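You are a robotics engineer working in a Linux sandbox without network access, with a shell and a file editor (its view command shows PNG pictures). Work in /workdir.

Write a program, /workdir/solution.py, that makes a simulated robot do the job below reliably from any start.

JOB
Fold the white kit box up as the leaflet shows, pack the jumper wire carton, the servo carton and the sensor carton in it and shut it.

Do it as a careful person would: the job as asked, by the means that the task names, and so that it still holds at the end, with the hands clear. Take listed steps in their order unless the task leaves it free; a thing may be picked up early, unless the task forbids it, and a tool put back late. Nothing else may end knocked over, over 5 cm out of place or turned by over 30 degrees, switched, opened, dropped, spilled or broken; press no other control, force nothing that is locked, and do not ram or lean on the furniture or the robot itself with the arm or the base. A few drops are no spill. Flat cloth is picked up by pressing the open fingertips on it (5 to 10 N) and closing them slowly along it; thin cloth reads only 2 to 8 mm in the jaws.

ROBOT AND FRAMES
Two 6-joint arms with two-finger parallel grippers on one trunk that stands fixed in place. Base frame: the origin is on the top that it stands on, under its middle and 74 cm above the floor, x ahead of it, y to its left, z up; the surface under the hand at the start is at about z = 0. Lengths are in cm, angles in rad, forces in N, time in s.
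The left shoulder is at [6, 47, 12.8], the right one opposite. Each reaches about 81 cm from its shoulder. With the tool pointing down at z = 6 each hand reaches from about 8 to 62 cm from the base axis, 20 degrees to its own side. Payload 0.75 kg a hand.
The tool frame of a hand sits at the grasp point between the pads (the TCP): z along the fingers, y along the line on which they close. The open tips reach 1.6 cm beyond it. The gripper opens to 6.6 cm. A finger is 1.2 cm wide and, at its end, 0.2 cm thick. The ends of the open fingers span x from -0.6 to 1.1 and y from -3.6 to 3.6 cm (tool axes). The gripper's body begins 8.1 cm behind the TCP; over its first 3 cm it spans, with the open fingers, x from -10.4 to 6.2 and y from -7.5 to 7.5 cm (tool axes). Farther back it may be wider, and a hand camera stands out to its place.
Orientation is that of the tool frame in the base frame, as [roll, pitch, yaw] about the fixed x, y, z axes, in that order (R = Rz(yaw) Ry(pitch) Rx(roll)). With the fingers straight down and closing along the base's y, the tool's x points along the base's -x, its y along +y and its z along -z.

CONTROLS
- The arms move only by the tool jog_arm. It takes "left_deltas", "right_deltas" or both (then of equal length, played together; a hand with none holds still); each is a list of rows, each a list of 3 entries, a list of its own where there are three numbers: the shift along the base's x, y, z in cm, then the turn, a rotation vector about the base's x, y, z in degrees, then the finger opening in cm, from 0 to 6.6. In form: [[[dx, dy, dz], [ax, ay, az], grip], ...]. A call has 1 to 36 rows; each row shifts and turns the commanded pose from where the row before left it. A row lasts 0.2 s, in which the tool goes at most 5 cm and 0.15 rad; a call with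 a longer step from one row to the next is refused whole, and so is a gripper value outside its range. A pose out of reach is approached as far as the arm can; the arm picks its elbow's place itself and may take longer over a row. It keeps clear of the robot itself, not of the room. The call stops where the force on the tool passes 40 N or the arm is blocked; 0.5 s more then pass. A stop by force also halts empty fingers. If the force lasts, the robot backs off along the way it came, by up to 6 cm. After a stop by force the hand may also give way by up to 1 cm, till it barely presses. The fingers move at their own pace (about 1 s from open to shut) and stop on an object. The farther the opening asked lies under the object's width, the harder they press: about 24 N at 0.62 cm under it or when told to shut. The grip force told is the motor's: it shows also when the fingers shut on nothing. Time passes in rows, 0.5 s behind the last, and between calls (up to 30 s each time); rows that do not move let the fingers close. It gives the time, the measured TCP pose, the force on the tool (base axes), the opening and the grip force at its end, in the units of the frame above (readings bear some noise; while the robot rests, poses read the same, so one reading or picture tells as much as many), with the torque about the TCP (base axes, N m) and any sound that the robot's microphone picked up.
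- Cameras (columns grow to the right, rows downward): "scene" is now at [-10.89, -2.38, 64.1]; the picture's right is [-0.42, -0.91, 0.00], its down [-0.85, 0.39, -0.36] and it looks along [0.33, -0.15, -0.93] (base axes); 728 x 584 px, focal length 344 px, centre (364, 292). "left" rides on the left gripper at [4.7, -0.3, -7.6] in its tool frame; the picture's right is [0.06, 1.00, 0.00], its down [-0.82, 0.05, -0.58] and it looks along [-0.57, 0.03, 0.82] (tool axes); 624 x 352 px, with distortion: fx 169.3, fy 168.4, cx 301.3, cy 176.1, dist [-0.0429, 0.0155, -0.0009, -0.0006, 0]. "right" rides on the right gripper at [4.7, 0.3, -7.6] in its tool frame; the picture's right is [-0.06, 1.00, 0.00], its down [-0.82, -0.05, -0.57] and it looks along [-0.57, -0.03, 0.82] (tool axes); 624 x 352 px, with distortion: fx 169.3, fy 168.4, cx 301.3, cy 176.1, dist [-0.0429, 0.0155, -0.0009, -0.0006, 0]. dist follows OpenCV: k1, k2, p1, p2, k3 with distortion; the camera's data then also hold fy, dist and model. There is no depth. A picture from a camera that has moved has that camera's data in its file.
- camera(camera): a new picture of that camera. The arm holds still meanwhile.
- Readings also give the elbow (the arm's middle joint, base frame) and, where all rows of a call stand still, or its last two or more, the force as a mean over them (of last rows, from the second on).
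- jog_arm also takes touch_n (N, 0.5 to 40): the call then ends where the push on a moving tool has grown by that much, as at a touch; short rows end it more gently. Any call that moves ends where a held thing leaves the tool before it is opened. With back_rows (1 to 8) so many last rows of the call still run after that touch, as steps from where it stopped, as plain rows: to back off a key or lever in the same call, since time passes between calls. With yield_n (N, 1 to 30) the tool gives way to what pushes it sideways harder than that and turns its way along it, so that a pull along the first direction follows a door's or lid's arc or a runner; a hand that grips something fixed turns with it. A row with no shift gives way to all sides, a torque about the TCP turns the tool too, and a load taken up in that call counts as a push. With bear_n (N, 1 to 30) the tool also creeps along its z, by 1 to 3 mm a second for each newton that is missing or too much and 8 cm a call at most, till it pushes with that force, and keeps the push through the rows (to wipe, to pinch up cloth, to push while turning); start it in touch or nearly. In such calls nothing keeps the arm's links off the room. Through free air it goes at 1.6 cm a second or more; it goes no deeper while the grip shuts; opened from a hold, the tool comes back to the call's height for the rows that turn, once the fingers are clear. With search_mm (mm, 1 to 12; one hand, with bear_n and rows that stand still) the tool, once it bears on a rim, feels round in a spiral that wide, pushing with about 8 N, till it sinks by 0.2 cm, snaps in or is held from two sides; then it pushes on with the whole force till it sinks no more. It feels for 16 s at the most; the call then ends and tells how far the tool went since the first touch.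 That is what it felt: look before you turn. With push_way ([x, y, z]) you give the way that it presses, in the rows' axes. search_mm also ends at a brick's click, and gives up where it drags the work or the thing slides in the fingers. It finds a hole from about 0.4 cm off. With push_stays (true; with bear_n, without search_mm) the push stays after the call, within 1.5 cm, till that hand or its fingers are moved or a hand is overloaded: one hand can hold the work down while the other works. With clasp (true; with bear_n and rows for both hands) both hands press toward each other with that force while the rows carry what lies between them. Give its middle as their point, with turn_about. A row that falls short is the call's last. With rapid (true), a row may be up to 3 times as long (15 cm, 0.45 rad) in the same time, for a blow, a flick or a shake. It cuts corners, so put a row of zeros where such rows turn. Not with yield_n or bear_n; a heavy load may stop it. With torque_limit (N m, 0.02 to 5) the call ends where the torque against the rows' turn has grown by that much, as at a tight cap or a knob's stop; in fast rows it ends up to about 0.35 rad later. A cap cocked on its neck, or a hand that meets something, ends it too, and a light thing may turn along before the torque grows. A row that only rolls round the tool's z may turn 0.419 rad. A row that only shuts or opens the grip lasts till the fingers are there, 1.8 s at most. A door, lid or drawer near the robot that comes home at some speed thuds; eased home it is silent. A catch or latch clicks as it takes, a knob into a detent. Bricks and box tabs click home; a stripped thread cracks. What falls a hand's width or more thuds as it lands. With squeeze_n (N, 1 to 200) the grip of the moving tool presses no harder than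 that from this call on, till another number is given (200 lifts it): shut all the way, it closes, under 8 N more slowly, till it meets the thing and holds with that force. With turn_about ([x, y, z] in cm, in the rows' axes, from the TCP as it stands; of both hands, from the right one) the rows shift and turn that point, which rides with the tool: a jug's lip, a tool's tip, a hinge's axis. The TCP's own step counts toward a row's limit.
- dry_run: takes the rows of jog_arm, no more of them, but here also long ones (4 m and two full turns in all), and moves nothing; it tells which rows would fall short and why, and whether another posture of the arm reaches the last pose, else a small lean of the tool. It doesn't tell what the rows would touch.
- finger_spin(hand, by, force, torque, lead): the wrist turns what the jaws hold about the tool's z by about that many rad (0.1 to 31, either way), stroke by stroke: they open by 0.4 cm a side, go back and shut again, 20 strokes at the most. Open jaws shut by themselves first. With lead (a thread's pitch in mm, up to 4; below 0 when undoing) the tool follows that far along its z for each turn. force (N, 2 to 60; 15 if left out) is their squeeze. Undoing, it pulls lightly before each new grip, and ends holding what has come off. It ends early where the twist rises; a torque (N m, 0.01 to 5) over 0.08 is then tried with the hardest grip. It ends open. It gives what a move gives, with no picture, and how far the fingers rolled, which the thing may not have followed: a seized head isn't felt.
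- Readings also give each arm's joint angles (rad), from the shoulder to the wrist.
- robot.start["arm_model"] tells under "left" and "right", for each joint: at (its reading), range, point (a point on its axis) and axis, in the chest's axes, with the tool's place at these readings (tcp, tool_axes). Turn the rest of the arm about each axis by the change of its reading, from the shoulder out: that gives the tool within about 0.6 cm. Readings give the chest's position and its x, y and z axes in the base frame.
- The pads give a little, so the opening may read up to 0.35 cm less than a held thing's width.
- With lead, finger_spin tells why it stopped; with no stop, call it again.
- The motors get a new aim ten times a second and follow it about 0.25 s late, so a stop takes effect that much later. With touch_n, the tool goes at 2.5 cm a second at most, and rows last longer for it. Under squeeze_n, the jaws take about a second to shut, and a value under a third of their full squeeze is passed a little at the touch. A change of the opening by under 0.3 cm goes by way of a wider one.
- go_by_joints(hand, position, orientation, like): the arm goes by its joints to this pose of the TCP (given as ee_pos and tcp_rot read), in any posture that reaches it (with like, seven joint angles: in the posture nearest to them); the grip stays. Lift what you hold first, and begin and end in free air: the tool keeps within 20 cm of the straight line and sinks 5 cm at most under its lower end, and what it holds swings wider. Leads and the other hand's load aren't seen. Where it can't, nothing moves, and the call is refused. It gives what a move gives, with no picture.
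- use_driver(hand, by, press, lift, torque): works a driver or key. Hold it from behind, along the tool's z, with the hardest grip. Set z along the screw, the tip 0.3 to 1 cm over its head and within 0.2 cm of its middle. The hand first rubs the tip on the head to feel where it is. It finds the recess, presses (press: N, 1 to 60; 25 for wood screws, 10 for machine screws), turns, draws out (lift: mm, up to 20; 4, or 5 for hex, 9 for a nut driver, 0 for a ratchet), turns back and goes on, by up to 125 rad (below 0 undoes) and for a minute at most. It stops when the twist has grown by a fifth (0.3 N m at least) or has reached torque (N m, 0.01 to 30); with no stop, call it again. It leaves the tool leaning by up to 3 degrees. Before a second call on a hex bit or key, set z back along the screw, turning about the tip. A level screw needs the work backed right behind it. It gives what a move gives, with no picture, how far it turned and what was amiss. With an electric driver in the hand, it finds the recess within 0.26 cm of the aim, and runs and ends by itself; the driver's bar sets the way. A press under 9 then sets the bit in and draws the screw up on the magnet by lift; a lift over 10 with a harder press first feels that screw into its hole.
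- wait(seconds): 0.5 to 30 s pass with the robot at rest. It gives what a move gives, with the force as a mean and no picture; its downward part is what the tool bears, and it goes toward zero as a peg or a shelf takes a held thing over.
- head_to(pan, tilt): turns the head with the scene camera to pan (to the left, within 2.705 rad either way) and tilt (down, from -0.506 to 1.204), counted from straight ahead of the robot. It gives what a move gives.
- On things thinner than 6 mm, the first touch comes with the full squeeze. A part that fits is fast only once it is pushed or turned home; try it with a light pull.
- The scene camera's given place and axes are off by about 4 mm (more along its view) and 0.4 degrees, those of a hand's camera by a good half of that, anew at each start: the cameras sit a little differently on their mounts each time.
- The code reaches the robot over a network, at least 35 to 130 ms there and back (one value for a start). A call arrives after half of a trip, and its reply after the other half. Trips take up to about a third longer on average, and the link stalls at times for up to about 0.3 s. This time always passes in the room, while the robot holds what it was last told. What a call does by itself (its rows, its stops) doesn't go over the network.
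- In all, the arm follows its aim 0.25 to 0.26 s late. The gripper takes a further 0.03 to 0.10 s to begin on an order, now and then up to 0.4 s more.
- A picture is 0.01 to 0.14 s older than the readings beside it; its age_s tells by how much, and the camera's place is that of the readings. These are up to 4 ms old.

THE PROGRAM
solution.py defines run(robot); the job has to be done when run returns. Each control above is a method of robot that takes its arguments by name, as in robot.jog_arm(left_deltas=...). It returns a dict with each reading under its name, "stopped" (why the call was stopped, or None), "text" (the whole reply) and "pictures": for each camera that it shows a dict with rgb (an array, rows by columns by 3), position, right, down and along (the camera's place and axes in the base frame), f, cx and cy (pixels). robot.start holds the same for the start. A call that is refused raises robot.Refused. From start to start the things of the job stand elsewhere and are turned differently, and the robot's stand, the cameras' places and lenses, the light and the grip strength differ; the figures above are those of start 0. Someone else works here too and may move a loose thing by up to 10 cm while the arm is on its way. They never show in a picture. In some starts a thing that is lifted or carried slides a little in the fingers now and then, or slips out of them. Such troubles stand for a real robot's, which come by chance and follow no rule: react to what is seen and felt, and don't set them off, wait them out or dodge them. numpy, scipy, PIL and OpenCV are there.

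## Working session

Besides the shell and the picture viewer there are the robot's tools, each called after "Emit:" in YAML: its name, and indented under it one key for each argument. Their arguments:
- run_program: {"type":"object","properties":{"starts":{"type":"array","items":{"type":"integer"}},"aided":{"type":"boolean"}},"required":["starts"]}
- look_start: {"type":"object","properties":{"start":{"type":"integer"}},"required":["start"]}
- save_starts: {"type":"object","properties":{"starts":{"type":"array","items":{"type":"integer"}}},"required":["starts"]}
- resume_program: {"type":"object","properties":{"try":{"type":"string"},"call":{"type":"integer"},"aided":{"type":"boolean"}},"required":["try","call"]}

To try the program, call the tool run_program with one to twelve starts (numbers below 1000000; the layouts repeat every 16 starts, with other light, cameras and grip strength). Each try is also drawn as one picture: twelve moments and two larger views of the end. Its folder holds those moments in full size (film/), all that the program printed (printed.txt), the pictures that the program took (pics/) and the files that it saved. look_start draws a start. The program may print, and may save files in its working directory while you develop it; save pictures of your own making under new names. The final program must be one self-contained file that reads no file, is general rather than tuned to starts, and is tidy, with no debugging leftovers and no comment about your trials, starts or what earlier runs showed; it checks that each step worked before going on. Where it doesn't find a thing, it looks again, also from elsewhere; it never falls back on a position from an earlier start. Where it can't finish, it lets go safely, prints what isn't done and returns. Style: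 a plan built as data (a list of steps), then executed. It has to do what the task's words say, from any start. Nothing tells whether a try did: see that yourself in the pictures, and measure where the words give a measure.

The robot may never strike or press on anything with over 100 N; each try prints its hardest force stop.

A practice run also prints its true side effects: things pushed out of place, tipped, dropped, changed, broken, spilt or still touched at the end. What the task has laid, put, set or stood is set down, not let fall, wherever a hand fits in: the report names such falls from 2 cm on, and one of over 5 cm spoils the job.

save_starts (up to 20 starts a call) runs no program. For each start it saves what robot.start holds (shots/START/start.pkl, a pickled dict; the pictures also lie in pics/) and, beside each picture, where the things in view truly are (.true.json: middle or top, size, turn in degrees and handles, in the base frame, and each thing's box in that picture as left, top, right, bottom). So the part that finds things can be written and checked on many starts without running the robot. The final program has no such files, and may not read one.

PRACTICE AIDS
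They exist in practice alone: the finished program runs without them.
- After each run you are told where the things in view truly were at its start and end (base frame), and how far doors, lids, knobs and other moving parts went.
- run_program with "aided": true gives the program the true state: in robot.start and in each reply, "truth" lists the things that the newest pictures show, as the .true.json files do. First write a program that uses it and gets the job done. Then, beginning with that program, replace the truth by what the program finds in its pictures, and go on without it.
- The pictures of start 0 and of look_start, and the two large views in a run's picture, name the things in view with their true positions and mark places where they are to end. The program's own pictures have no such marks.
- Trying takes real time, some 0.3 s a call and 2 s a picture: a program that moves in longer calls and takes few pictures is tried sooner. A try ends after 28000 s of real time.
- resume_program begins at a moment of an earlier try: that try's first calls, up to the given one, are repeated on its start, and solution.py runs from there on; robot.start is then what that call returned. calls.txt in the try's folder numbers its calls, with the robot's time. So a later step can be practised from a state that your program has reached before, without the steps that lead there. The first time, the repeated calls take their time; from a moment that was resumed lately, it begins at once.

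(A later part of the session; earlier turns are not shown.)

View /workdir/pics/sheet0.png

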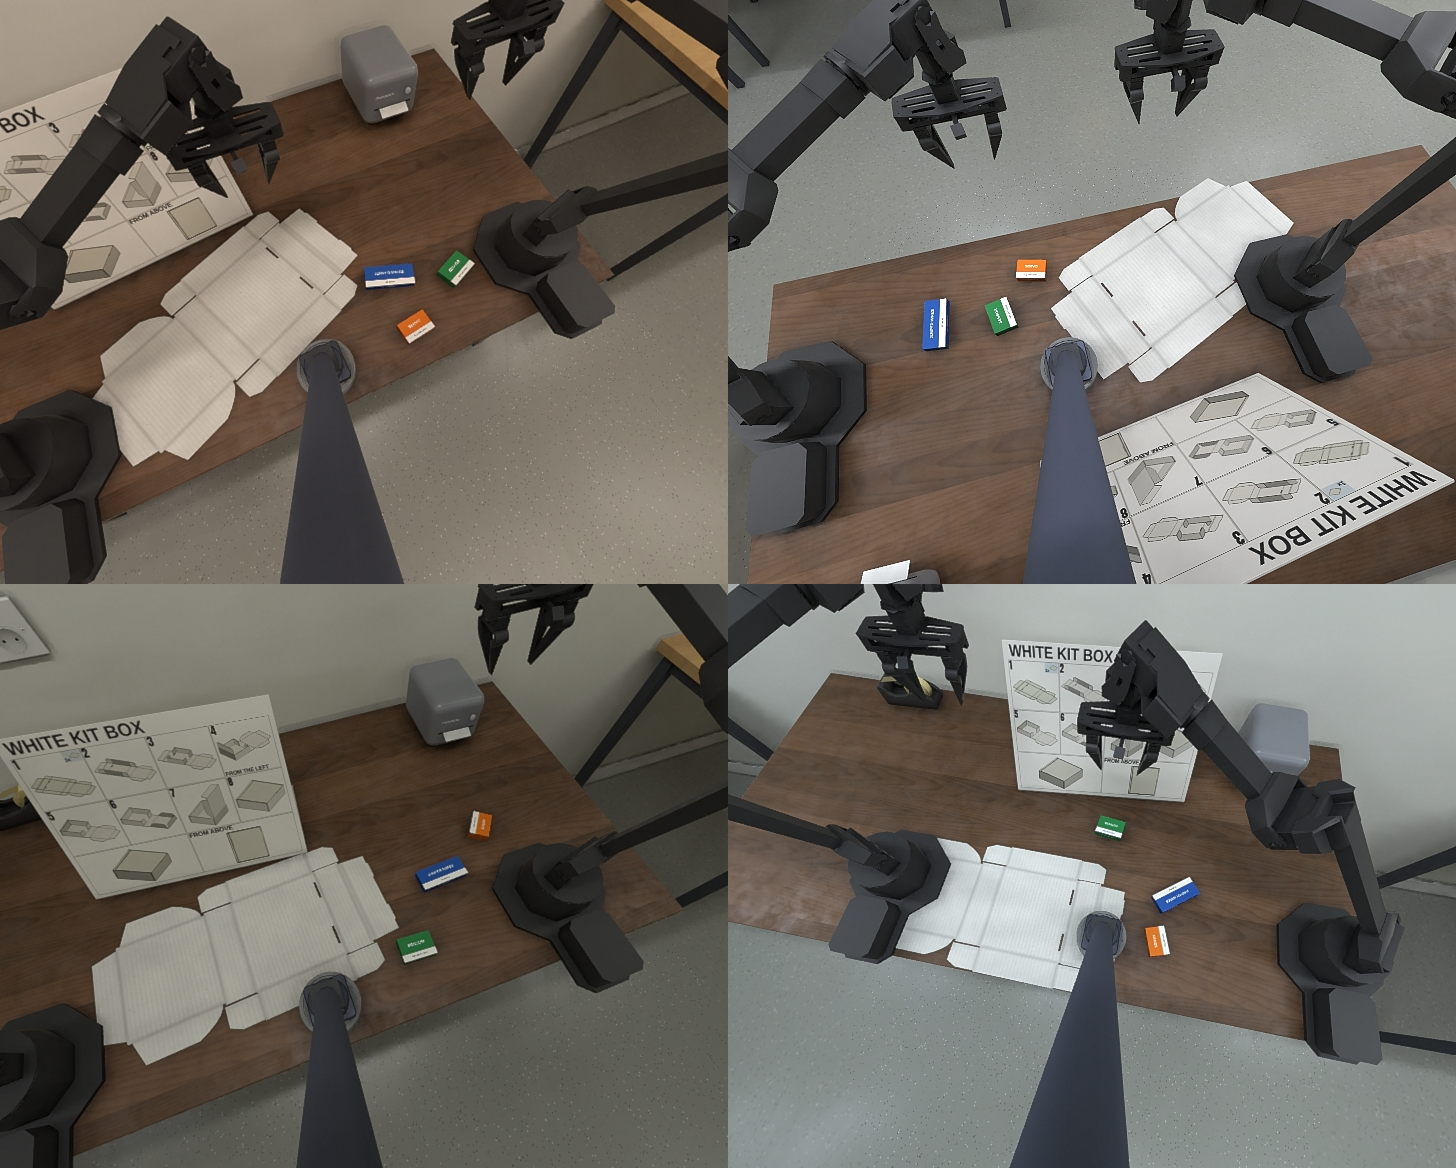

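View /workdir/pics/sheet1.png

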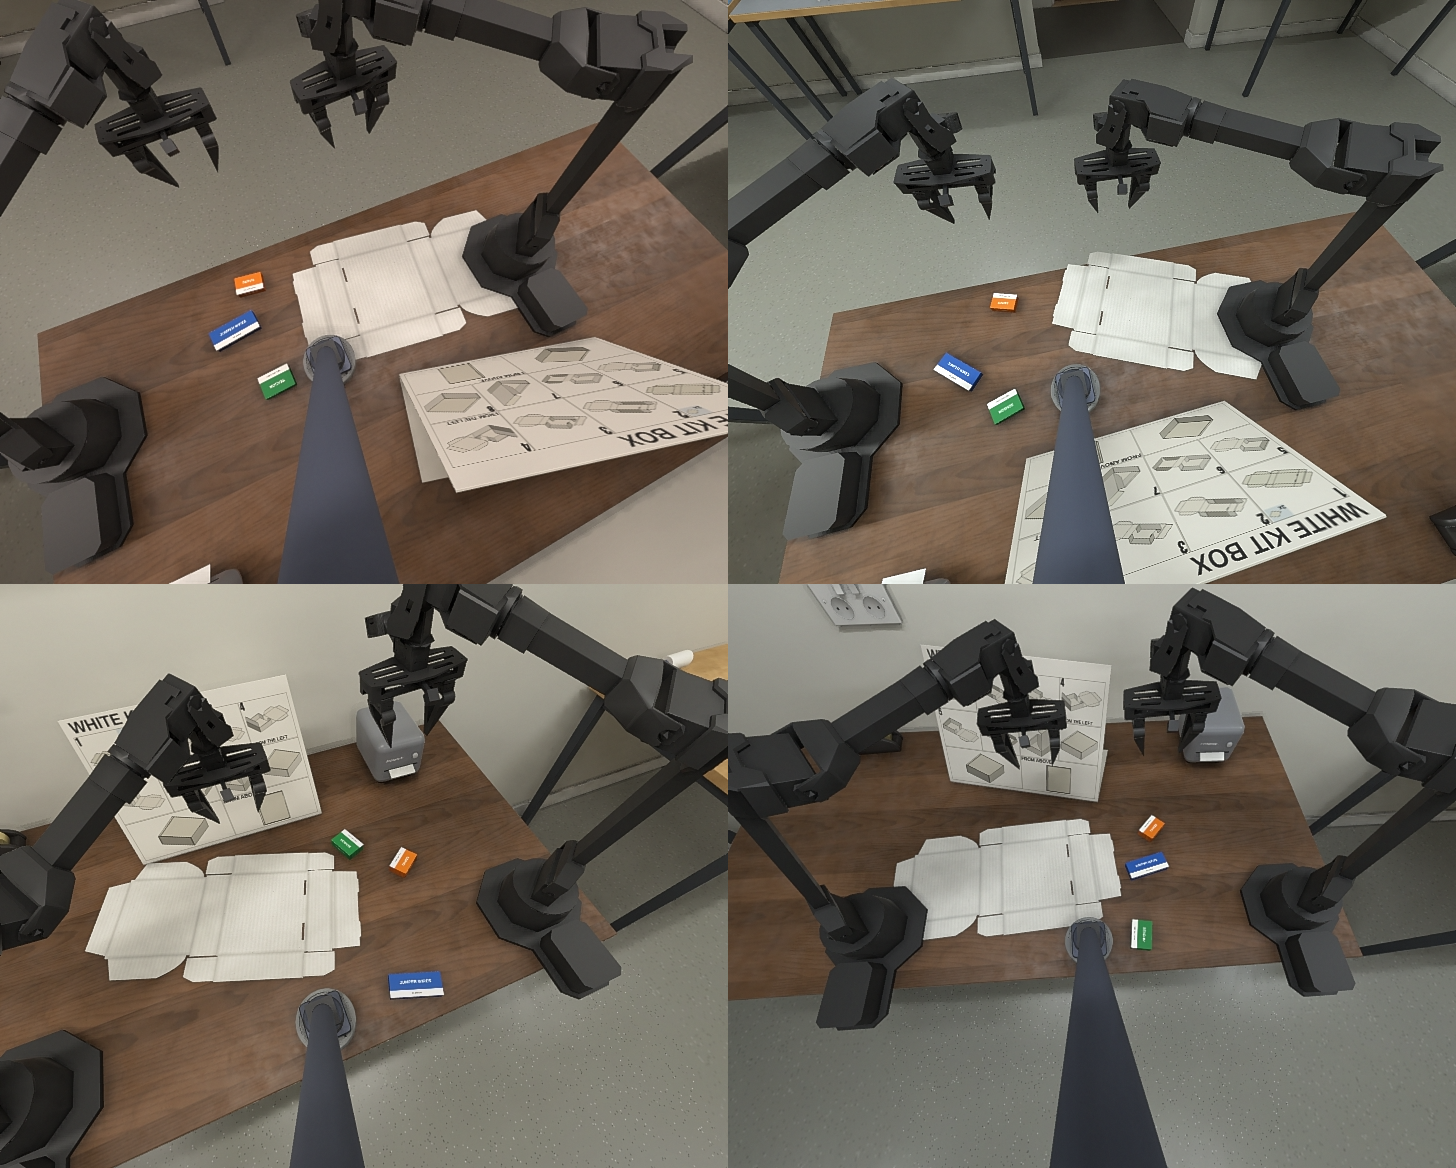

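View /workdir/pics/sheet2.png

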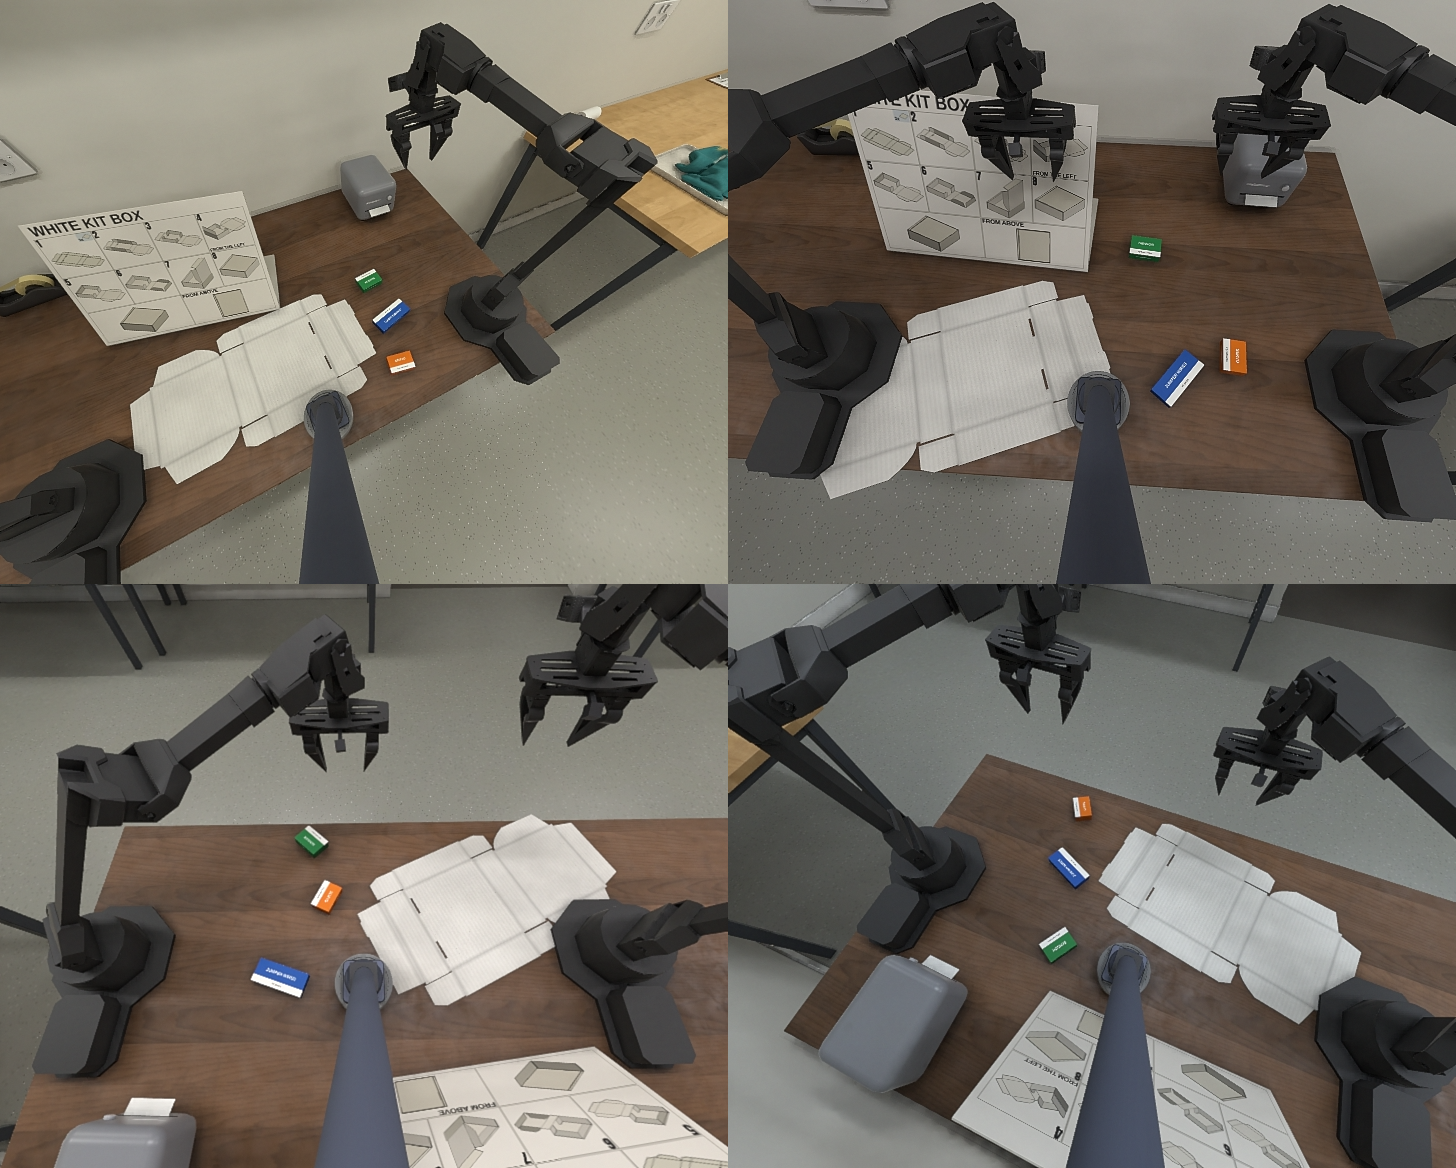

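View /workdir/pics/sheet3.png

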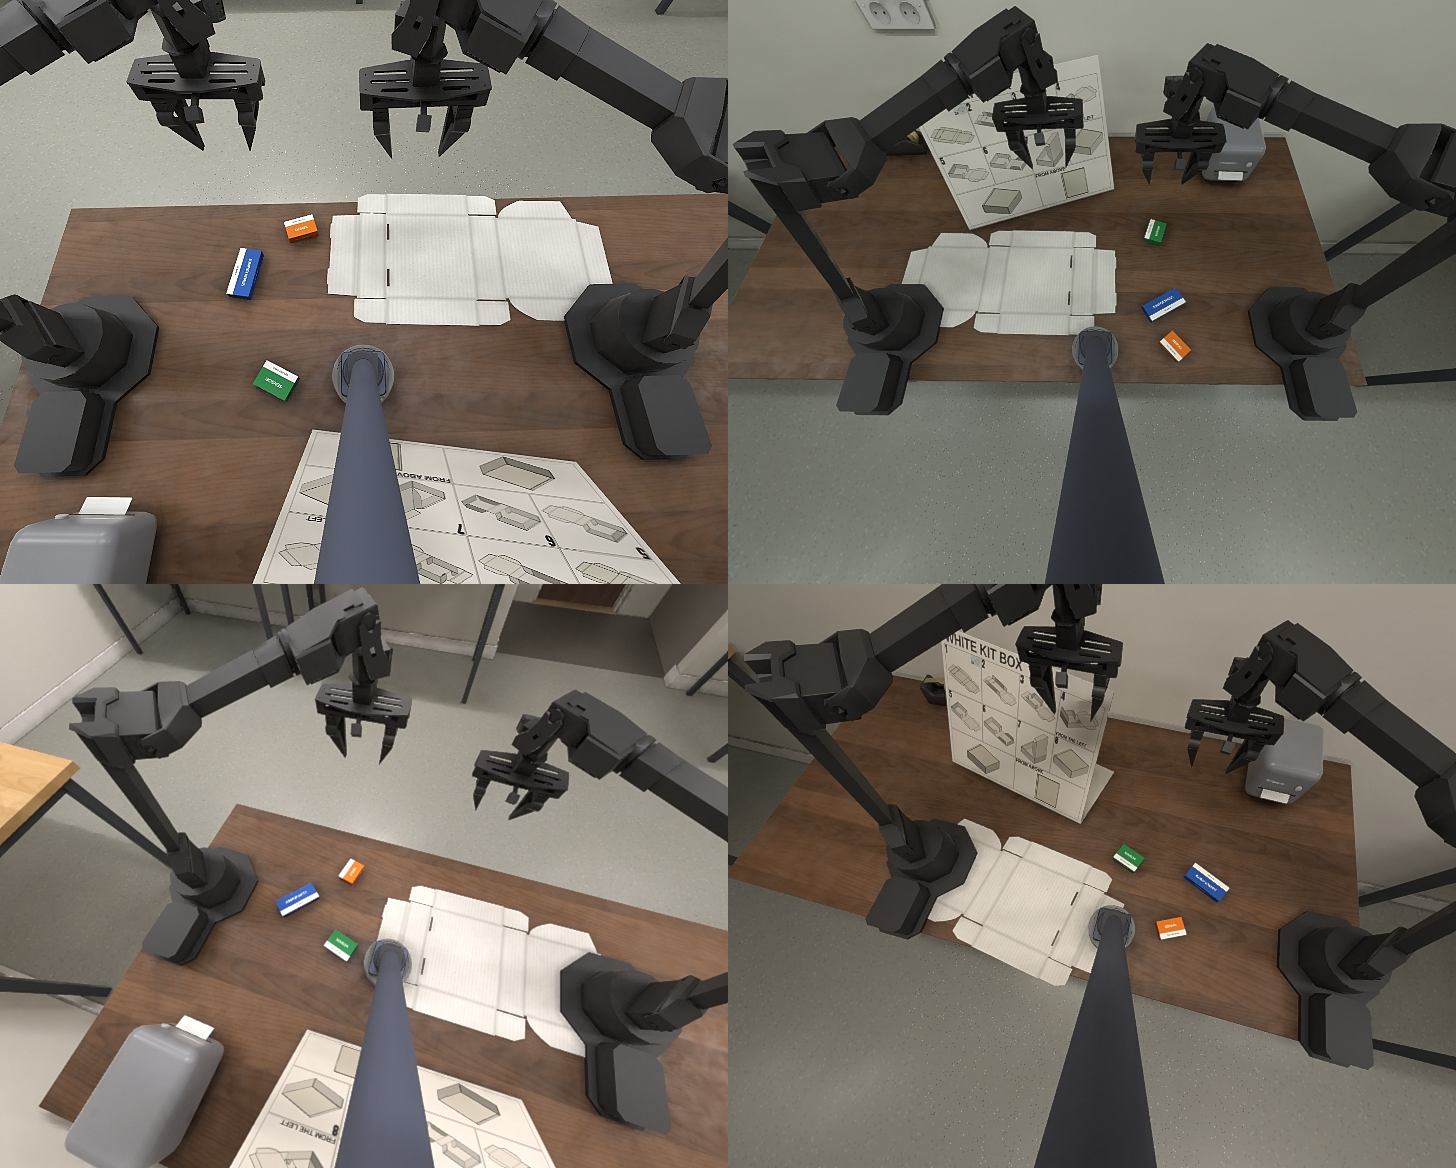

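```bash
cd /workdir; cat > geo.py <<'E'
import pickle,json,numpy as np,collections
acc=collections.defaultdict(lambda: collections.defaultdict(list))
for s in range(16):
    t={}
    for c in ['scene','left','right']:
        for th in json.load(open(f'shots/{s}/pics/000_{c}.true.json'))['things']:
            t[th['name']]=th
    b=t['white kit box']
    # better yaw from pivots
    a=np.radians(b['yaw'])
    try:
        d=np.array(t['white kit box back wall']['centre'])-np.array(t['white kit box inner wall']['centre'])
        a=np.arctan2(d[1],d[0])-np.pi/2
    except KeyError: pass
    R=np.array([[np.cos(a),-np.sin(a),0],[np.sin(a),np.cos(a),0],[0,0,1]])
    c=np.array(b['centre']);c[2]=0
    for n,th in t.items():
        if n.startswith('white kit box'):
            for k in ['centre','pivot','top']:
                if k in th: acc[n][k].append(R.T@(np.array(th[k])-c))
            if 'handles' in th: acc[n]['handles'].append(R.T@(np.array(th['handles'][0])-c))
            if 'axis' in th: acc[n]['axis'].append(R.T@np.array(th['axis']))
            if 'shut_open' in th: acc[n]['so'].append(th['shut_open']+[th['now']])
for n in sorted(acc):
    print(n)
    for k,v in acc[n].items():
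        print('    ',k,len(v),np.round(np.mean(v,0),2),np.round(np.std(v,0),2))
E
python3 geo.py
python3 -c "
from PIL import Image
im=Image.open('shots/2/pics/000_scene.png').crop((0,100,320,330)).resize((1600,1150),Image.LANCZOS); im.save('pics/leaf.png')"
```

```text
white kit box
     centre 16 [0.  0.  0.2] [0. 0. 0.]
white kit box back wall
     centre 15 [1.000e-02 1.122e+01 2.000e-01] [0.04 0.03 0.  ]
     pivot 15 [-0.    8.66  0.2 ] [0.04 0.05 0.  ]
     axis 15 [ 1. -0.  0.] [0. 0. 0.]
     so 15 [90.  0.  0.] [0. 0. 0.]
white kit box front wall
     centre 14 [ 1.000e-02 -1.123e+01  2.000e-01] [0.03 0.02 0.  ]
     pivot 14 [-0.   -8.65  0.2 ] [0.05 0.04 0.  ]
     axis 14 [-1. -0.  0.] [0. 0. 0.]
     so 14 [90.  0.  0.] [0. 0. 0.]
white kit box inner wall
     centre 15 [ 1.000e-02 -1.697e+01  2.000e-01] [0.04 0.04 0.  ]
     pivot 15 [ 1.000e-02 -1.445e+01  2.000e-01] [0.05 0.04 0.  ]
     handles 15 [ 1.000e-02 -1.869e+01  2.000e-01] [0.06 0.04 0.  ]
     axis 15 [-1. -0.  0.] [0. 0. 0.]
     so 15 [90.  0.  0.] [0. 0. 0.]
white kit box inside
     top 16 [0.   0.17 0.3 ] [0.04 0.05 0.  ]
white kit box left back ear
     centre 7 [-11.72  11.17   0.2 ] [0.03 0.03 0.  ]
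     pivot 7 [-11.8    8.31   0.2 ] [0.03 0.03 0.  ]
     handles 7 [-10.71  13.35   0.2 ] [0.04 0.04 0.  ]
     axis 7 [1. 0. 0.] [0. 0. 0.]
     so 7 [90.  0.  0.] [0. 0. 0.]
white kit box left front ear
     centre 11 [-11.71 -11.25   0.2 ] [0.03 0.04 0.  ]
     pivot 11 [-11.78  -8.33   0.2 ] [0.04 0.04 0.  ]
     handles 11 [-10.69 -13.53   0.2 ] [0.04 0.03 0.  ]
     axis 11 [-1. -0.  0.] [0. 0. 0.]
     so 11 [90.  0.  0.] [0. 0. 0.]
white kit box left lid wing
     centre 6 [-10.69  22.25   0.2 ] [0.03 0.03 0.  ]
     pivot 6 [-8.7  21.92  0.2 ] [0.02 0.03 0.  ]
     handles 6 [-12.21  23.42   0.2 ] [0.04 0.02 0.  ]
     axis 6 [-0.  1.  0.] [0. 0. 0.]
     so 6 [90.  0.  0.] [0. 0. 0.]
white kit box left side
     centre 11 [-11.72   0.     0.2 ] [0.03 0.02 0.  ]
     pivot 11 [-9.16  0.    0.2 ] [0.04 0.06 0.  ]
     axis 11 [-0.  1.  0.] [0. 0. 0.]
     so 11 [90.  0.  0.] [0. 0. 0.]
white kit box lid
     centre 10 [-0.   21.91  0.2 ] [0.09 0.02 0.  ]
     pivot 10 [ 0.   13.74  0.2 ] [0.06 0.04 0.  ]
     axis 10 [ 1. -0.  0.] [0. 0. 0.]
     so 10 [90.  0.  0.] [0. 0. 0.]
white kit box lid flap
     centre 4 [-3.000e-02  3.215e+01  2.000e-01] [0.16 0.02 0.  ]
     pivot 4 [-1.000e-02  3.004e+01  2.000e-01] [0.16 0.03 0.  ]
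     handles 4 [-0.04 33.54  0.2 ] [0.18 0.03 0.  ]
     axis 4 [ 1. -0.  0.] [0.   0.01 0.  ]
     so 4 [90.  0.  0.] [0. 0. 0.]
white kit box right back ear
     centre 13 [11.7  11.17  0.2 ] [0.06 0.04 0.  ]
     pivot 13 [11.78  8.32  0.2 ] [0.04 0.05 0.  ]
     handles 13 [11.29 13.37  0.2 ] [0.06 0.05 0.  ]
     axis 13 [1. 0. 0.] [0. 0. 0.]
     so 13 [90.  0.  0.] [0. 0. 0.]
white kit box right front ear
     centre 13 [ 11.71 -11.26   0.2 ] [0.05 0.04 0.  ]
     pivot 13 [11.78 -8.31  0.2 ] [0.04 0.05 0.  ]
     handles 13 [ 11.28 -13.51   0.2 ] [0.04 0.05 0.  ]
     axis 13 [-1. -0.  0.] [0. 0. 0.]
     so 13 [90.  0.  0.] [0. 0. 0.]
white kit box right lid wing
     centre 7 [10.68 22.27  0.2 ] [0.09 0.06 0.  ]
     pivot 7 [ 8.7  21.94  0.2 ] [0.11 0.06 0.  ]
     handles 7 [12.21 23.44  0.2 ] [0.09 0.04 0.  ]
     axis 7 [-0. -1.  0.] [0. 0. 0.]
     so 7 [90.  0.  0.] [0. 0. 0.]
white kit box right side
     centre 12 [ 1.171e+01 -1.000e-02  2.000e-01] [0.04 0.06 0.  ]
     pivot 12 [ 9.16 -0.01  0.2 ] [0.04 0.05 0.  ]
     axis 12 [ 0. -1.  0.] [0. 0. 0.]
     so 12 [90.  0.  0.] [0. 0. 0.]
white kit box wall top
     centre 14 [  0.   -14.12   0.2 ] [0.04 0.03 0.  ]
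     pivot 14 [ 1.000e-02 -1.376e+01  2.000e-01] [0.05 0.04 0.  ]
     axis 14 [-1. -0.  0.] [0. 0. 0.]
     so 14 [90.  0.  0.] [0. 0. 0.]
```

View /workdir/pics/leaf.png

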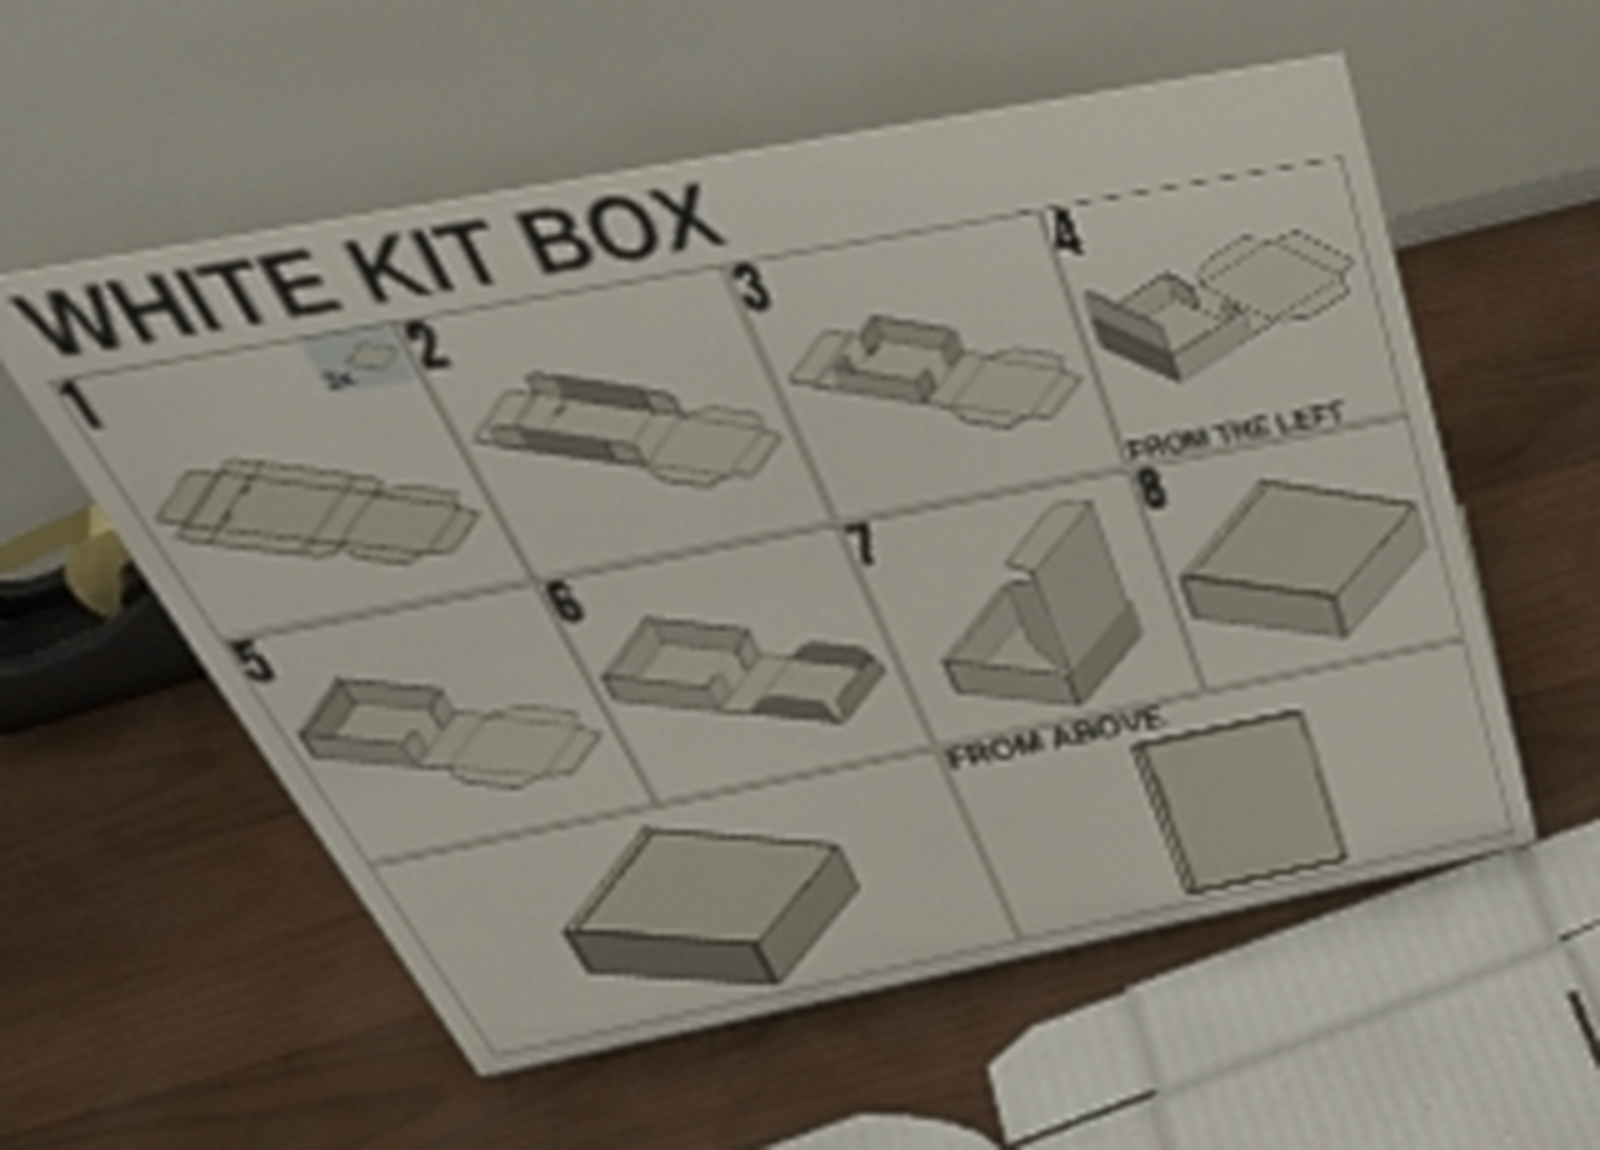

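```bash
cd /workdir; cat > solution.py <<'E'
import numpy as np, time, os, sys
from scipy.spatial.transform import Rotation as Rot
def show(tag,r):
    print('---',tag); print(r['text']); print('keys',list(r.keys()), list(r.get('pictures',{}).keys()), 'truth', len(r.get('truth',[]) or []))
def run(robot):
    print(os.getcwd(), [a for a in dir(robot) if not a.startswith('_')])
    print(robot.start['truth'][:2] if 'truth' in robot.start else None)
    t=time.time()
    r=robot.jog_arm(left_deltas=[[[-1.5,-3,0],[0,0,0],6.6]]*10, right_deltas=[[[-1,3,-1],[0,0,0],0]]*10); show('a',r); print(time.time()-t)
    for i in range(3):
        r=robot.jog_arm(left_deltas=[[[0,0,0],[0,0,0],6.6]]*1, right_deltas=[[[0,0,0],[0,0,0],0]]*1); print(r['time_s'],r['left_ee_pos'],r['right_ee_pos'])
    for i in range(5):
        r=robot.jog_arm(left_deltas=[[[0,0,0.2],[0,0,0],6.6]]*1, right_deltas=[[[0.2,0,0],[0,0,0],0]]*1); print(r['time_s'],r['left_ee_pos'],r['right_ee_pos'])
    for i in range(5):
        r=robot.jog_arm(left_deltas=[[[0,0,-0.2],[0,0,0],6.6]]*1, right_deltas=[[[-0.2,0,0],[0,0,0],0]]*1); print(r['time_s'],r['left_ee_pos'],r['right_ee_pos'])
    print(time.time()-t)
    r=robot.camera(camera='scene'); show('cam',r); print(time.time()-t)
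    r=robot.camera(camera='left'); r=robot.camera(camera='right'); print(time.time()-t)
    r=robot.dry_run(right_deltas=[[[0,20,-10],[0,0,0],0],[[0,20,0],[0,0,0],0],[[-25,-25,0],[0,0,0],0]]); show('dry',r)
    r=robot.head_to(pan=0,tilt=1.204); show('head',r)
    r=robot.jog_arm(right_deltas=[[[0,0,-2],[0,0,0],0]]*9); show('down',r)
    r=robot.jog_arm(right_deltas=[[[0,0,-0.3],[0,0,0],0]]*20,touch_n=3); show('touch',r)
    r=robot.camera(camera='right');
    r=robot.jog_arm(right_deltas=[[[0,0,0],[0,0,0],0]]*3); show('still',r)
    r=robot.jog_arm(right_deltas=[[[0,0,0],[0,0,0],0]]*8,bear_n=8,push_stays=True); show('bear',r)
    r=robot.wait(seconds=2); show('wait',r)
    r=robot.camera(camera='scene')
    r=robot.camera(camera='left')
    r=robot.jog_arm(right_deltas=[[[0,0,1],[0,0,0],0]]*5); show('up',r)
    print(time.time()-t)
E
```

```text
(no output)
```

Emit:
run_program:
  starts: [2]
  aided: true

```text
start 2: the program ran to its end; ended at 28 s after 28 calls; force stops 0; side effects: none; picture: runs/002_start2/film.png
truly, at the start (base frame, cm): white kit box middle [16.5, 3.7, 0.2], turned 4.0 degrees; jumper wire carton middle [16.5, -28.4, 0.9], turned -87.0 degrees; white kit box inside top [16.5, 3.9, 0.3], turned 4.0 degrees; servo carton middle [24.2, -41.4, 1.0], turned 143.0 degrees; sensor carton middle [4.3, -17.5, 1.0], turned -93.0 degrees; label printer power button middle [48.1, -50.2, 8.3], slid to -0.0 (shut 0.0, open 0.2); tape dispenser middle [62.5, 50.0, 3.6], turned -87.0 degrees; white kit box right lid wing middle [25.7, 26.6, 0.2], turned to 0.0 degrees (shut 90.0, open 0.0); box leaflet middle [42.5, 15.5, 13.3], turned -95.0 degrees; white kit box lid flap middle [14.4, 35.8, 0.2], turned to 0.0 degrees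 (shut 90.0, open 0.0); label printer middle [56.9, -47.0, 6.5], turned -92.0 degrees; white kit box lid middle [15.1, 25.6, 0.2], turned to 0.0 degrees (shut 90.0, open 0.0); white kit box right back ear middle [27.4, 15.6, 0.2], turned to 0.0 degrees (shut 90.0, open 0.0); white kit box back wall middle [15.8, 14.9, 0.2], turned to -0.0 degrees (shut 90.0, open 0.0)
truly, at the end (base frame, cm): white kit box middle [16.5, 3.6, 0.2], turned 4.0 degrees; jumper wire carton middle [16.5, -28.4, 0.9], turned -87.0 degrees; white kit box inside top [16.5, 3.8, 0.3], turned 4.0 degrees; servo carton middle [24.2, -41.4, 1.0], turned 143.0 degrees; sensor carton middle [4.3, -17.5, 1.0], turned -93.0 degrees; white kit box inner wall middle [17.5, -13.3, 0.2], turned to 0.2 degrees (shut 90.0, open 0.0); white kit box wall top middle [17.4, -10.5, 0.2], turned to -0.2 degrees (shut 90.0, open 0.0); white kit box front wall middle [17.2, -7.6, 0.2], turned to -0.0 degrees (shut 90.0, open 0.0); white kit box right front ear middle [28.9, -6.9, 0.2], turned to 0.0 degrees (shut 90.0, open 0.0); white kit box right side middle [28.2, 4.3, 0.2], turned to 0.0 degrees (shut 90.0, open 0.0); white kit box left front ear middle [5.5, -8.3, 0.2], turned to -0.0 degrees (shut 90.0, open 0.0); white kit box right back ear middle [27.5, 15.5, 0.2], turned to 0.0 degrees (shut 90.0, open 0.0); box leaflet middle [42.5, 15.5, 13.3], turned -95.0 degrees; white kit box back wall middle [15.8, 14.8, 0.2], turned to 0.0 degrees (shut 90.0, open 0.0); white kit box right lid wing middle [25.8, 26.5, 0.2], turned to 0.0 degrees (shut 90.0, open 0.0); white kit box left side middle [4.8, 2.9, 0.2], turned to 0.0 degrees (shut 90.0, open 0.0)
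truly, parts that move: label printer power button slides from 0 (shut) to 2 (open) mm: -0 at the start, -0 to -0 on the way, -0 at the end; white kit box right lid wing turns from 90 (shut) to 0 (open) degrees: 0 at the start, 0 to 0 on the way, 0 at the end; white kit box lid flap turns from 90 (shut) to 0 (open) degrees: 0 at the start, 0 to 0 on the way, 0 at the end; white kit box lid turns from 90 (shut) to 0 (open) degrees: 0 at the start, 0 to 0 on the way, 0 at the end; white kit box right back ear turns from 90 (shut) to 0 (open) degrees: 0 at the start, 0 to 0 on the way, 0 at the end; white kit box back wall turns from 90 (shut) to 0 (open) degrees: -0 at the start, -0 to -0 on the way, 0 at the end; white kit box wall top turns from 90 (shut) to 0 (open) degrees: -0 at the start, -0.3 to -0 on the way, -0.2 at the end; white kit box inner wall turns from 90 (shut) to 0 (open) degrees: -0 at the start, -0 to 0.4 on the way, 0.2 at the end
]
left_ft_force: [1.2, -2.4, 1.4]
left_mean force: [1.05, -2.13, 1.56]
left_ft_torque: [0.15, -0.02, -0.02]
left_finger_gap: 6.57
left_grasp_force: 0.0
left_joint angles: [1.018, -0.017, 0.0, 1.662, -0.005, 1.503, 1.014]
left_elbow: [8.9, 42.39, 42.95]
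right_ee_pos: [22.94, -11.56, 2.01]
right_tcp_rot: [3.136, 0.005, -3.14]
right_ft_force: [-1.2, -4.0, 13.5]
right_mean force: [-1.32, -3.37, 12.42]
right_still pressing with: 8
right_ft_torque: [-0.02, 0.17, 0.0]
right_finger_gap: 0.0
right_grasp_force: 25.8
right_joint angles: [1.126, 0.311, 0.0, 1.885, -0.002, 0.939, 1.124]
right_elbow: [12.39, -33.34, 39.33]
chest position: [0.0, -0.0, 12.8]
chest axes: [[1.0, 0.0, 0.0001], [0.0, 1.0, -0.0001], [-0.0001, 0.0001, 1.0]]
head pan, tilt: [0.0, 1.201]
keys ['stopped', 'text', 'time_s', 'left_ee_pos', 'left_tcp_rot', 'left_ft_force', 'left_mean force', 'left_ft_torque', 'left_finger_gap', 'left_grasp_force', 'left_joint angles', 'left_elbow', 'right_ee_pos', 'right_tcp_rot', 'right_ft_force', 'right_mean force', 'right_still pressing with', 'right_ft_torque', 'right_finger_gap', 'right_grasp_force', 'right_joint angles', 'right_elbow', 'chest position', 'chest axes', 'head pan, tilt', 'truth', 'pictures'] [] truth 16
--- up
time_s: 28.3
left_ee_pos: [24.59, 17.1, 20.73]
left_tcp_rot: [3.135, 0.002, 3.138]
left_ft_force: [0.6, -2.6, 0.1]
left_ft_torque: [0.11, -0.03, -0.04]
left_finger_gap: 6.57
left_grasp_force: 0.1
left_joint angles: [1.018, -0.017, 0.0, 1.662, -0.003, 1.503, 1.014]
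left_elbow: [8.7, 42.46, 42.78]
right_ee_pos: [22.71, -12.16, 4.94]
right_tcp_rot: [-3.102, -0.016, 3.14]
right_ft_force: [-0.7, -0.7, -7.5]
right_ft_torque: [0.29, -0.08, -0.01]
right_finger_gap: 0.0
right_grasp_force: 26.6
right_joint angles: [1.126, 0.267, 0.0, 1.836, -0.003, 1.08, 1.126]
right_elbow: [12.17, -34.58, 40.03]
right joints allow a turn about the tool's z of: [1.92, -4.189]
chest position: [0.0, -0.0, 12.8]
chest axes: [[1.0, 0.0, 0.0], [0.0, 1.0, 0.0], [0.0, 0.0, 1.0]]
head pan, tilt: [0.0, 1.201]
keys ['stopped', 'text', 'time_s', 'left_ee_pos', 'left_tcp_rot', 'left_ft_force', 'left_ft_torque', 'left_finger_gap', 'left_grasp_force', 'left_joint angles', 'left_elbow', 'right_ee_pos', 'right_tcp_rot', 'right_ft_force', 'right_ft_torque', 'right_finger_gap', 'right_grasp_force', 'right_joint angles', 'right_elbow', "right joints allow a turn about the tool's z of", 'chest position', 'chest axes', 'head pan, tilt', 'truth', 'pictures'] [] truth 16
29.576271295547485
```

```bash
cd /workdir; ls -R runs/002_start2 | head -40; cat runs/002_start2/calls.txt | cut -c1-150 | head -40; grep -v -E "^(chest|head|keys|left_elbow|right_elbow|left_grasp|left_ft_torque|left_finger)" runs/002_start2/printed.txt | cut -c1-400 | head -150
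```

```text
runs/002_start2:
calls.txt
film
film.png
pics
printed.txt
solution.py

runs/002_start2/film:
00_0s.png
01_5s.png
02_5s.png
03_11s.png
04_13s.png
05_13s.png
06_20s.png
07_20s.png
08_26s.png
09_27s.png
10_27s.png
11_28s.png

runs/002_start2/pics:
000_left.json
000_left.png
000_right.json
000_right.png
000_scene.json
000_scene.png
017_scene.json
017_scene.png
018_left.json
018_left.png
019_right.json
019_right.png
025_right.json
025_right.png
030_scene.json
030_scene.png
031_left.json
1 2.6 s jog_arm
2 3.4 s jog_arm
3 4.2 s jog_arm
4 5.0 s jog_arm
5 5.8 s jog_arm
6 6.7 s jog_arm
7 7.5 s jog_arm
8 8.3 s jog_arm
9 9.1 s jog_arm
10 9.9 s jog_arm
11 10.7 s jog_arm
12 11.5 s jog_arm
13 12.3 s jog_arm
14 13.1 s jog_arm
15 13.2 s camera
16 13.4 s camera
17 13.5 s camera
18 13.6 s dry_run
19 14.9 s head_to
20 17.3 s jog_arm
21 20.3 s jog_arm
22 20.4 s camera
23 21.6 s jog_arm
24 23.9 s jog_arm
25 26.5 s wait
26 26.6 s camera
27 26.7 s camera
28 28.3 s jog_arm
/workdir/runs/002_start2 ['Refused', 'start']
[{'name': 'white kit box', 'centre': [16.5, 3.7, 0.2], 'size': [18.3, 17.3, 0.3], 'yaw': 4.0, 'tilt': 0, 'foot_top_z': [0.0, 0.3]}, {'name': 'jumper wire carton', 'centre': [16.5, -28.4, 0.9], 'size': [9.6, 4.2, 1.8], 'yaw': -87.0, 'tilt': 0, 'foot_top_z': [0.0, 1.8]}]
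--- a
time_s: 2.6
left_ee_pos: [24.61, 17.33, 20.49]
left_tcp_rot: [3.131, 0.0, 3.14]
left_ft_force: [-5.2, 10.5, -5.1]
left_joint angles: [1.014, -0.023, 0.0, 1.676, -0.005, 1.496, 1.011]
right_ee_pos: [22.85, -12.04, 22.44]
right_tcp_rot: [-3.129, -0.005, -3.14]
right_ft_force: [-4.4, -11.0, -4.4]
right_ft_torque: [-0.29, 0.23, 0.03]
right_finger_gap: 0.0
right_grasp_force: 26.1
right_joint angles: [1.122, 0.105, 0.0, 1.452, 0.0, 1.599, 1.119]
left joints allow a turn about the tool's z of: [4.014, -1.92]
right joints allow a turn about the tool's z of: [1.92, -4.189]
1.51596999168396
3.4 [24.58, 17.26, 20.48] [22.85, -11.93, 22.46]
4.2 [24.58, 17.25, 20.5] [22.85, -11.91, 22.47]
5.0 [24.58, 17.23, 20.51] [22.86, -11.9, 22.48]
5.8 [24.54, 17.24, 20.59] [22.89, -11.89, 22.48]
6.7 [24.58, 17.24, 20.76] [23.08, -11.77, 22.43]
7.5 [24.61, 17.19, 21.07] [23.3, -11.77, 22.44]
8.3 [24.57, 17.2, 21.23] [23.53, -11.75, 22.42]
9.1 [24.56, 17.2, 21.44] [23.73, -11.7, 22.42]
9.9 [24.58, 17.16, 21.46] [23.73, -11.69, 22.42]
10.7 [24.63, 17.1, 21.46] [23.62, -11.62, 22.41]
11.5 [24.64, 17.05, 21.33] [23.45, -11.54, 22.42]
12.3 [24.7, 16.98, 21.14] [23.29, -11.48, 22.38]
13.1 [24.65, 17.07, 20.91] [23.13, -11.55, 22.2]
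10.648658752441406
--- cam
taken
11.89093279838562
13.507195472717285
--- dry
right hand would fall short: row 1, 2, 3 (row 1: the arm would meet the other arm; short by 3.2 cm and 0.0 rad; no clear posture reaches the last pose from here)
--- head
time_s: 14.9
left_ee_pos: [24.65, 17.06, 20.86]
left_tcp_rot: [3.136, 0.003, 3.138]
left_ft_force: [0.4, -1.2, 4.0]
left_joint angles: [1.018, -0.017, 0.0, 1.658, -0.005, 1.504, 1.014]
right_ee_pos: [23.09, -11.55, 22.18]
right_tcp_rot: [-3.128, -0.005, -3.14]
right_ft_force: [3.6, 5.4, 3.9]
right_ft_torque: [-0.12, 0.14, 0.04]
right_finger_gap: 0.0
right_grasp_force: 25.8
right_joint angles: [1.122, 0.126, 0.0, 1.435, -0.002, 1.597, 1.119]
--- down
time_s: 17.3
left_ee_pos: [24.62, 17.05, 20.81]
left_tcp_rot: [3.135, 0.002, 3.138]
left_ft_force: [0.6, -0.2, 3.1]
left_joint angles: [1.018, -0.017, 0.0, 1.66, -0.005, 1.504, 1.014]
right_ee_pos: [22.96, -11.67, 4.96]
right_tcp_rot: [3.142, 0.002, -3.139]
right_ft_force: [1.6, 1.2, 4.9]
right_ft_torque: [-0.19, 0.22, 0.01]
right_finger_gap: 0.0
right_grasp_force: 25.7
right_joint angles: [1.124, 0.258, 0.0, 1.852, -0.002, 1.031, 1.122]
right joints allow a turn about the tool's z of: [1.92, -4.189]
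--- touch
time_s: 20.3
left_ee_pos: [24.61, 17.06, 20.76]
left_tcp_rot: [3.135, 0.002, 3.138]
left_ft_force: [2.1, -4.2, 1.9]
left_joint angles: [1.018, -0.017, 0.0, 1.66, -0.005, 1.504, 1.014]
right_ee_pos: [22.92, -11.71, 2.04]
right_tcp_rot: [-3.14, 0.003, -3.141]
right_ft_force: [-0.7, -2.5, -0.9]
right_ft_torque: [0.37, -0.06, -0.02]
right_finger_gap: 0.0
right_grasp_force: 26.1
right_joint angles: [1.126, 0.311, 0.0, 1.885, -0.003, 0.946, 1.126]
right joints allow a turn about the tool's z of: [1.92, -4.189]
stopped in row 12 (right hand): the force on the tool changed by as much as was asked; the commanded pose now lies on the row's line, as far along as the tool got
--- still
time_s: 21.6
left_ee_pos: [24.6, 17.08, 20.75]
left_tcp_rot: [3.135, 0.002, 3.138]
left_ft_force: [0.8, -2.8, 2.1]
left_mean force: [1.46, -3.34, 2.0]
left_joint angles: [1.018, -0.017, 0.0, 1.662, -0.005, 1.504, 1.014]
right_ee_pos: [22.78, -11.87, 2.06]
right_tcp_rot: [-3.131, -0.003, -3.142]
right_ft_force: [-1.6, -2.0, -0.7]
right_mean force: [-0.66, -1.3, -0.92]
right_ft_torque: [0.29, -0.21, 0.02]
right_finger_gap: 0.0
right_grasp_force: 25.7
right_joint angles: [1.126, 0.311, 0.0, 1.885, 0.0, 0.956, 1.124]
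right joints allow a turn about the tool's z of: [1.92, -4.189]
--- bear
time_s: 23.9
left_ee_pos: [24.59, 17.09, 20.74]
left_tcp_rot: [3.135, 0.002, 3.138]
left_ft_force: [0.4, -1.6, 1.4]
left_mean force: [1.56, -2.88, 1.84]
left_joint angles: [1.018, -0.017, 0.0, 1.662, -0.005, 1.504, 1.014]
right_ee_pos: [22.94, -11.56, 2.01]
right_tcp_rot: [3.136, 0.005, -3.14]
right_ft_force: [-2.6, -4.6, 12.0]
right_mean force: [-1.16, -2.2, 10.68]
right_still pressing with: 8
right_ft_torque: [0.22, 0.06, -0.01]
right_finger_gap: 0.0
right_grasp_force: 26.1
right_joint angles: [1.126, 0.311, 0.0, 1.885, -0.002, 0.939, 1.124]
right joints allow a turn about the tool's z of: [1.92, -4.189]
--- wait
time_s: 26.5
left_ee_pos: [24.59, 17.09, 20.73]
left_tcp_rot: [3.135, 0.002, 3.138]
left_ft_force: [1.2, -2.4, 1.4]
left_mean force: [1.05, -2.13, 1.56]
left_joint angles: [1.018, -0.017, 0.0, 1.662, -0.005, 1.503, 1.014]
right_ee_pos: [22.94, -11.56, 2.01]
right_tcp_rot: [3.136, 0.005, -3.14]
right_ft_force: [-1.2, -4.0, 13.5]
right_mean force: [-1.32, -3.37, 12.42]
right_still pressing with: 8
right_ft_torque: [-0.02, 0.17, 0.0]
right_finger_gap: 0.0
right_grasp_force: 25.8
right_joint angles: [1.126, 0.311, 0.0, 1.885, -0.002, 0.939, 1.124]
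--- up
time_s: 28.3
left_ee_pos: [24.59, 17.1, 20.73]
left_tcp_rot: [3.135, 0.002, 3.138]
left_ft_force: [0.6, -2.6, 0.1]
left_joint angles: [1.018, -0.017, 0.0, 1.662, -0.003, 1.503, 1.014]
right_ee_pos: [22.71, -12.16, 4.94]
right_tcp_rot: [-3.102, -0.016, 3.14]
right_ft_force: [-0.7, -0.7, -7.5]
right_ft_torque: [0.29, -0.08, -0.01]
right_finger_gap: 0.0
right_grasp_force: 26.6
right_joint angles: [1.126, 0.267, 0.0, 1.836, -0.003, 1.08, 1.126]
right joints allow a turn about the tool's z of: [1.92, -4.189]
29.576271295547485
```

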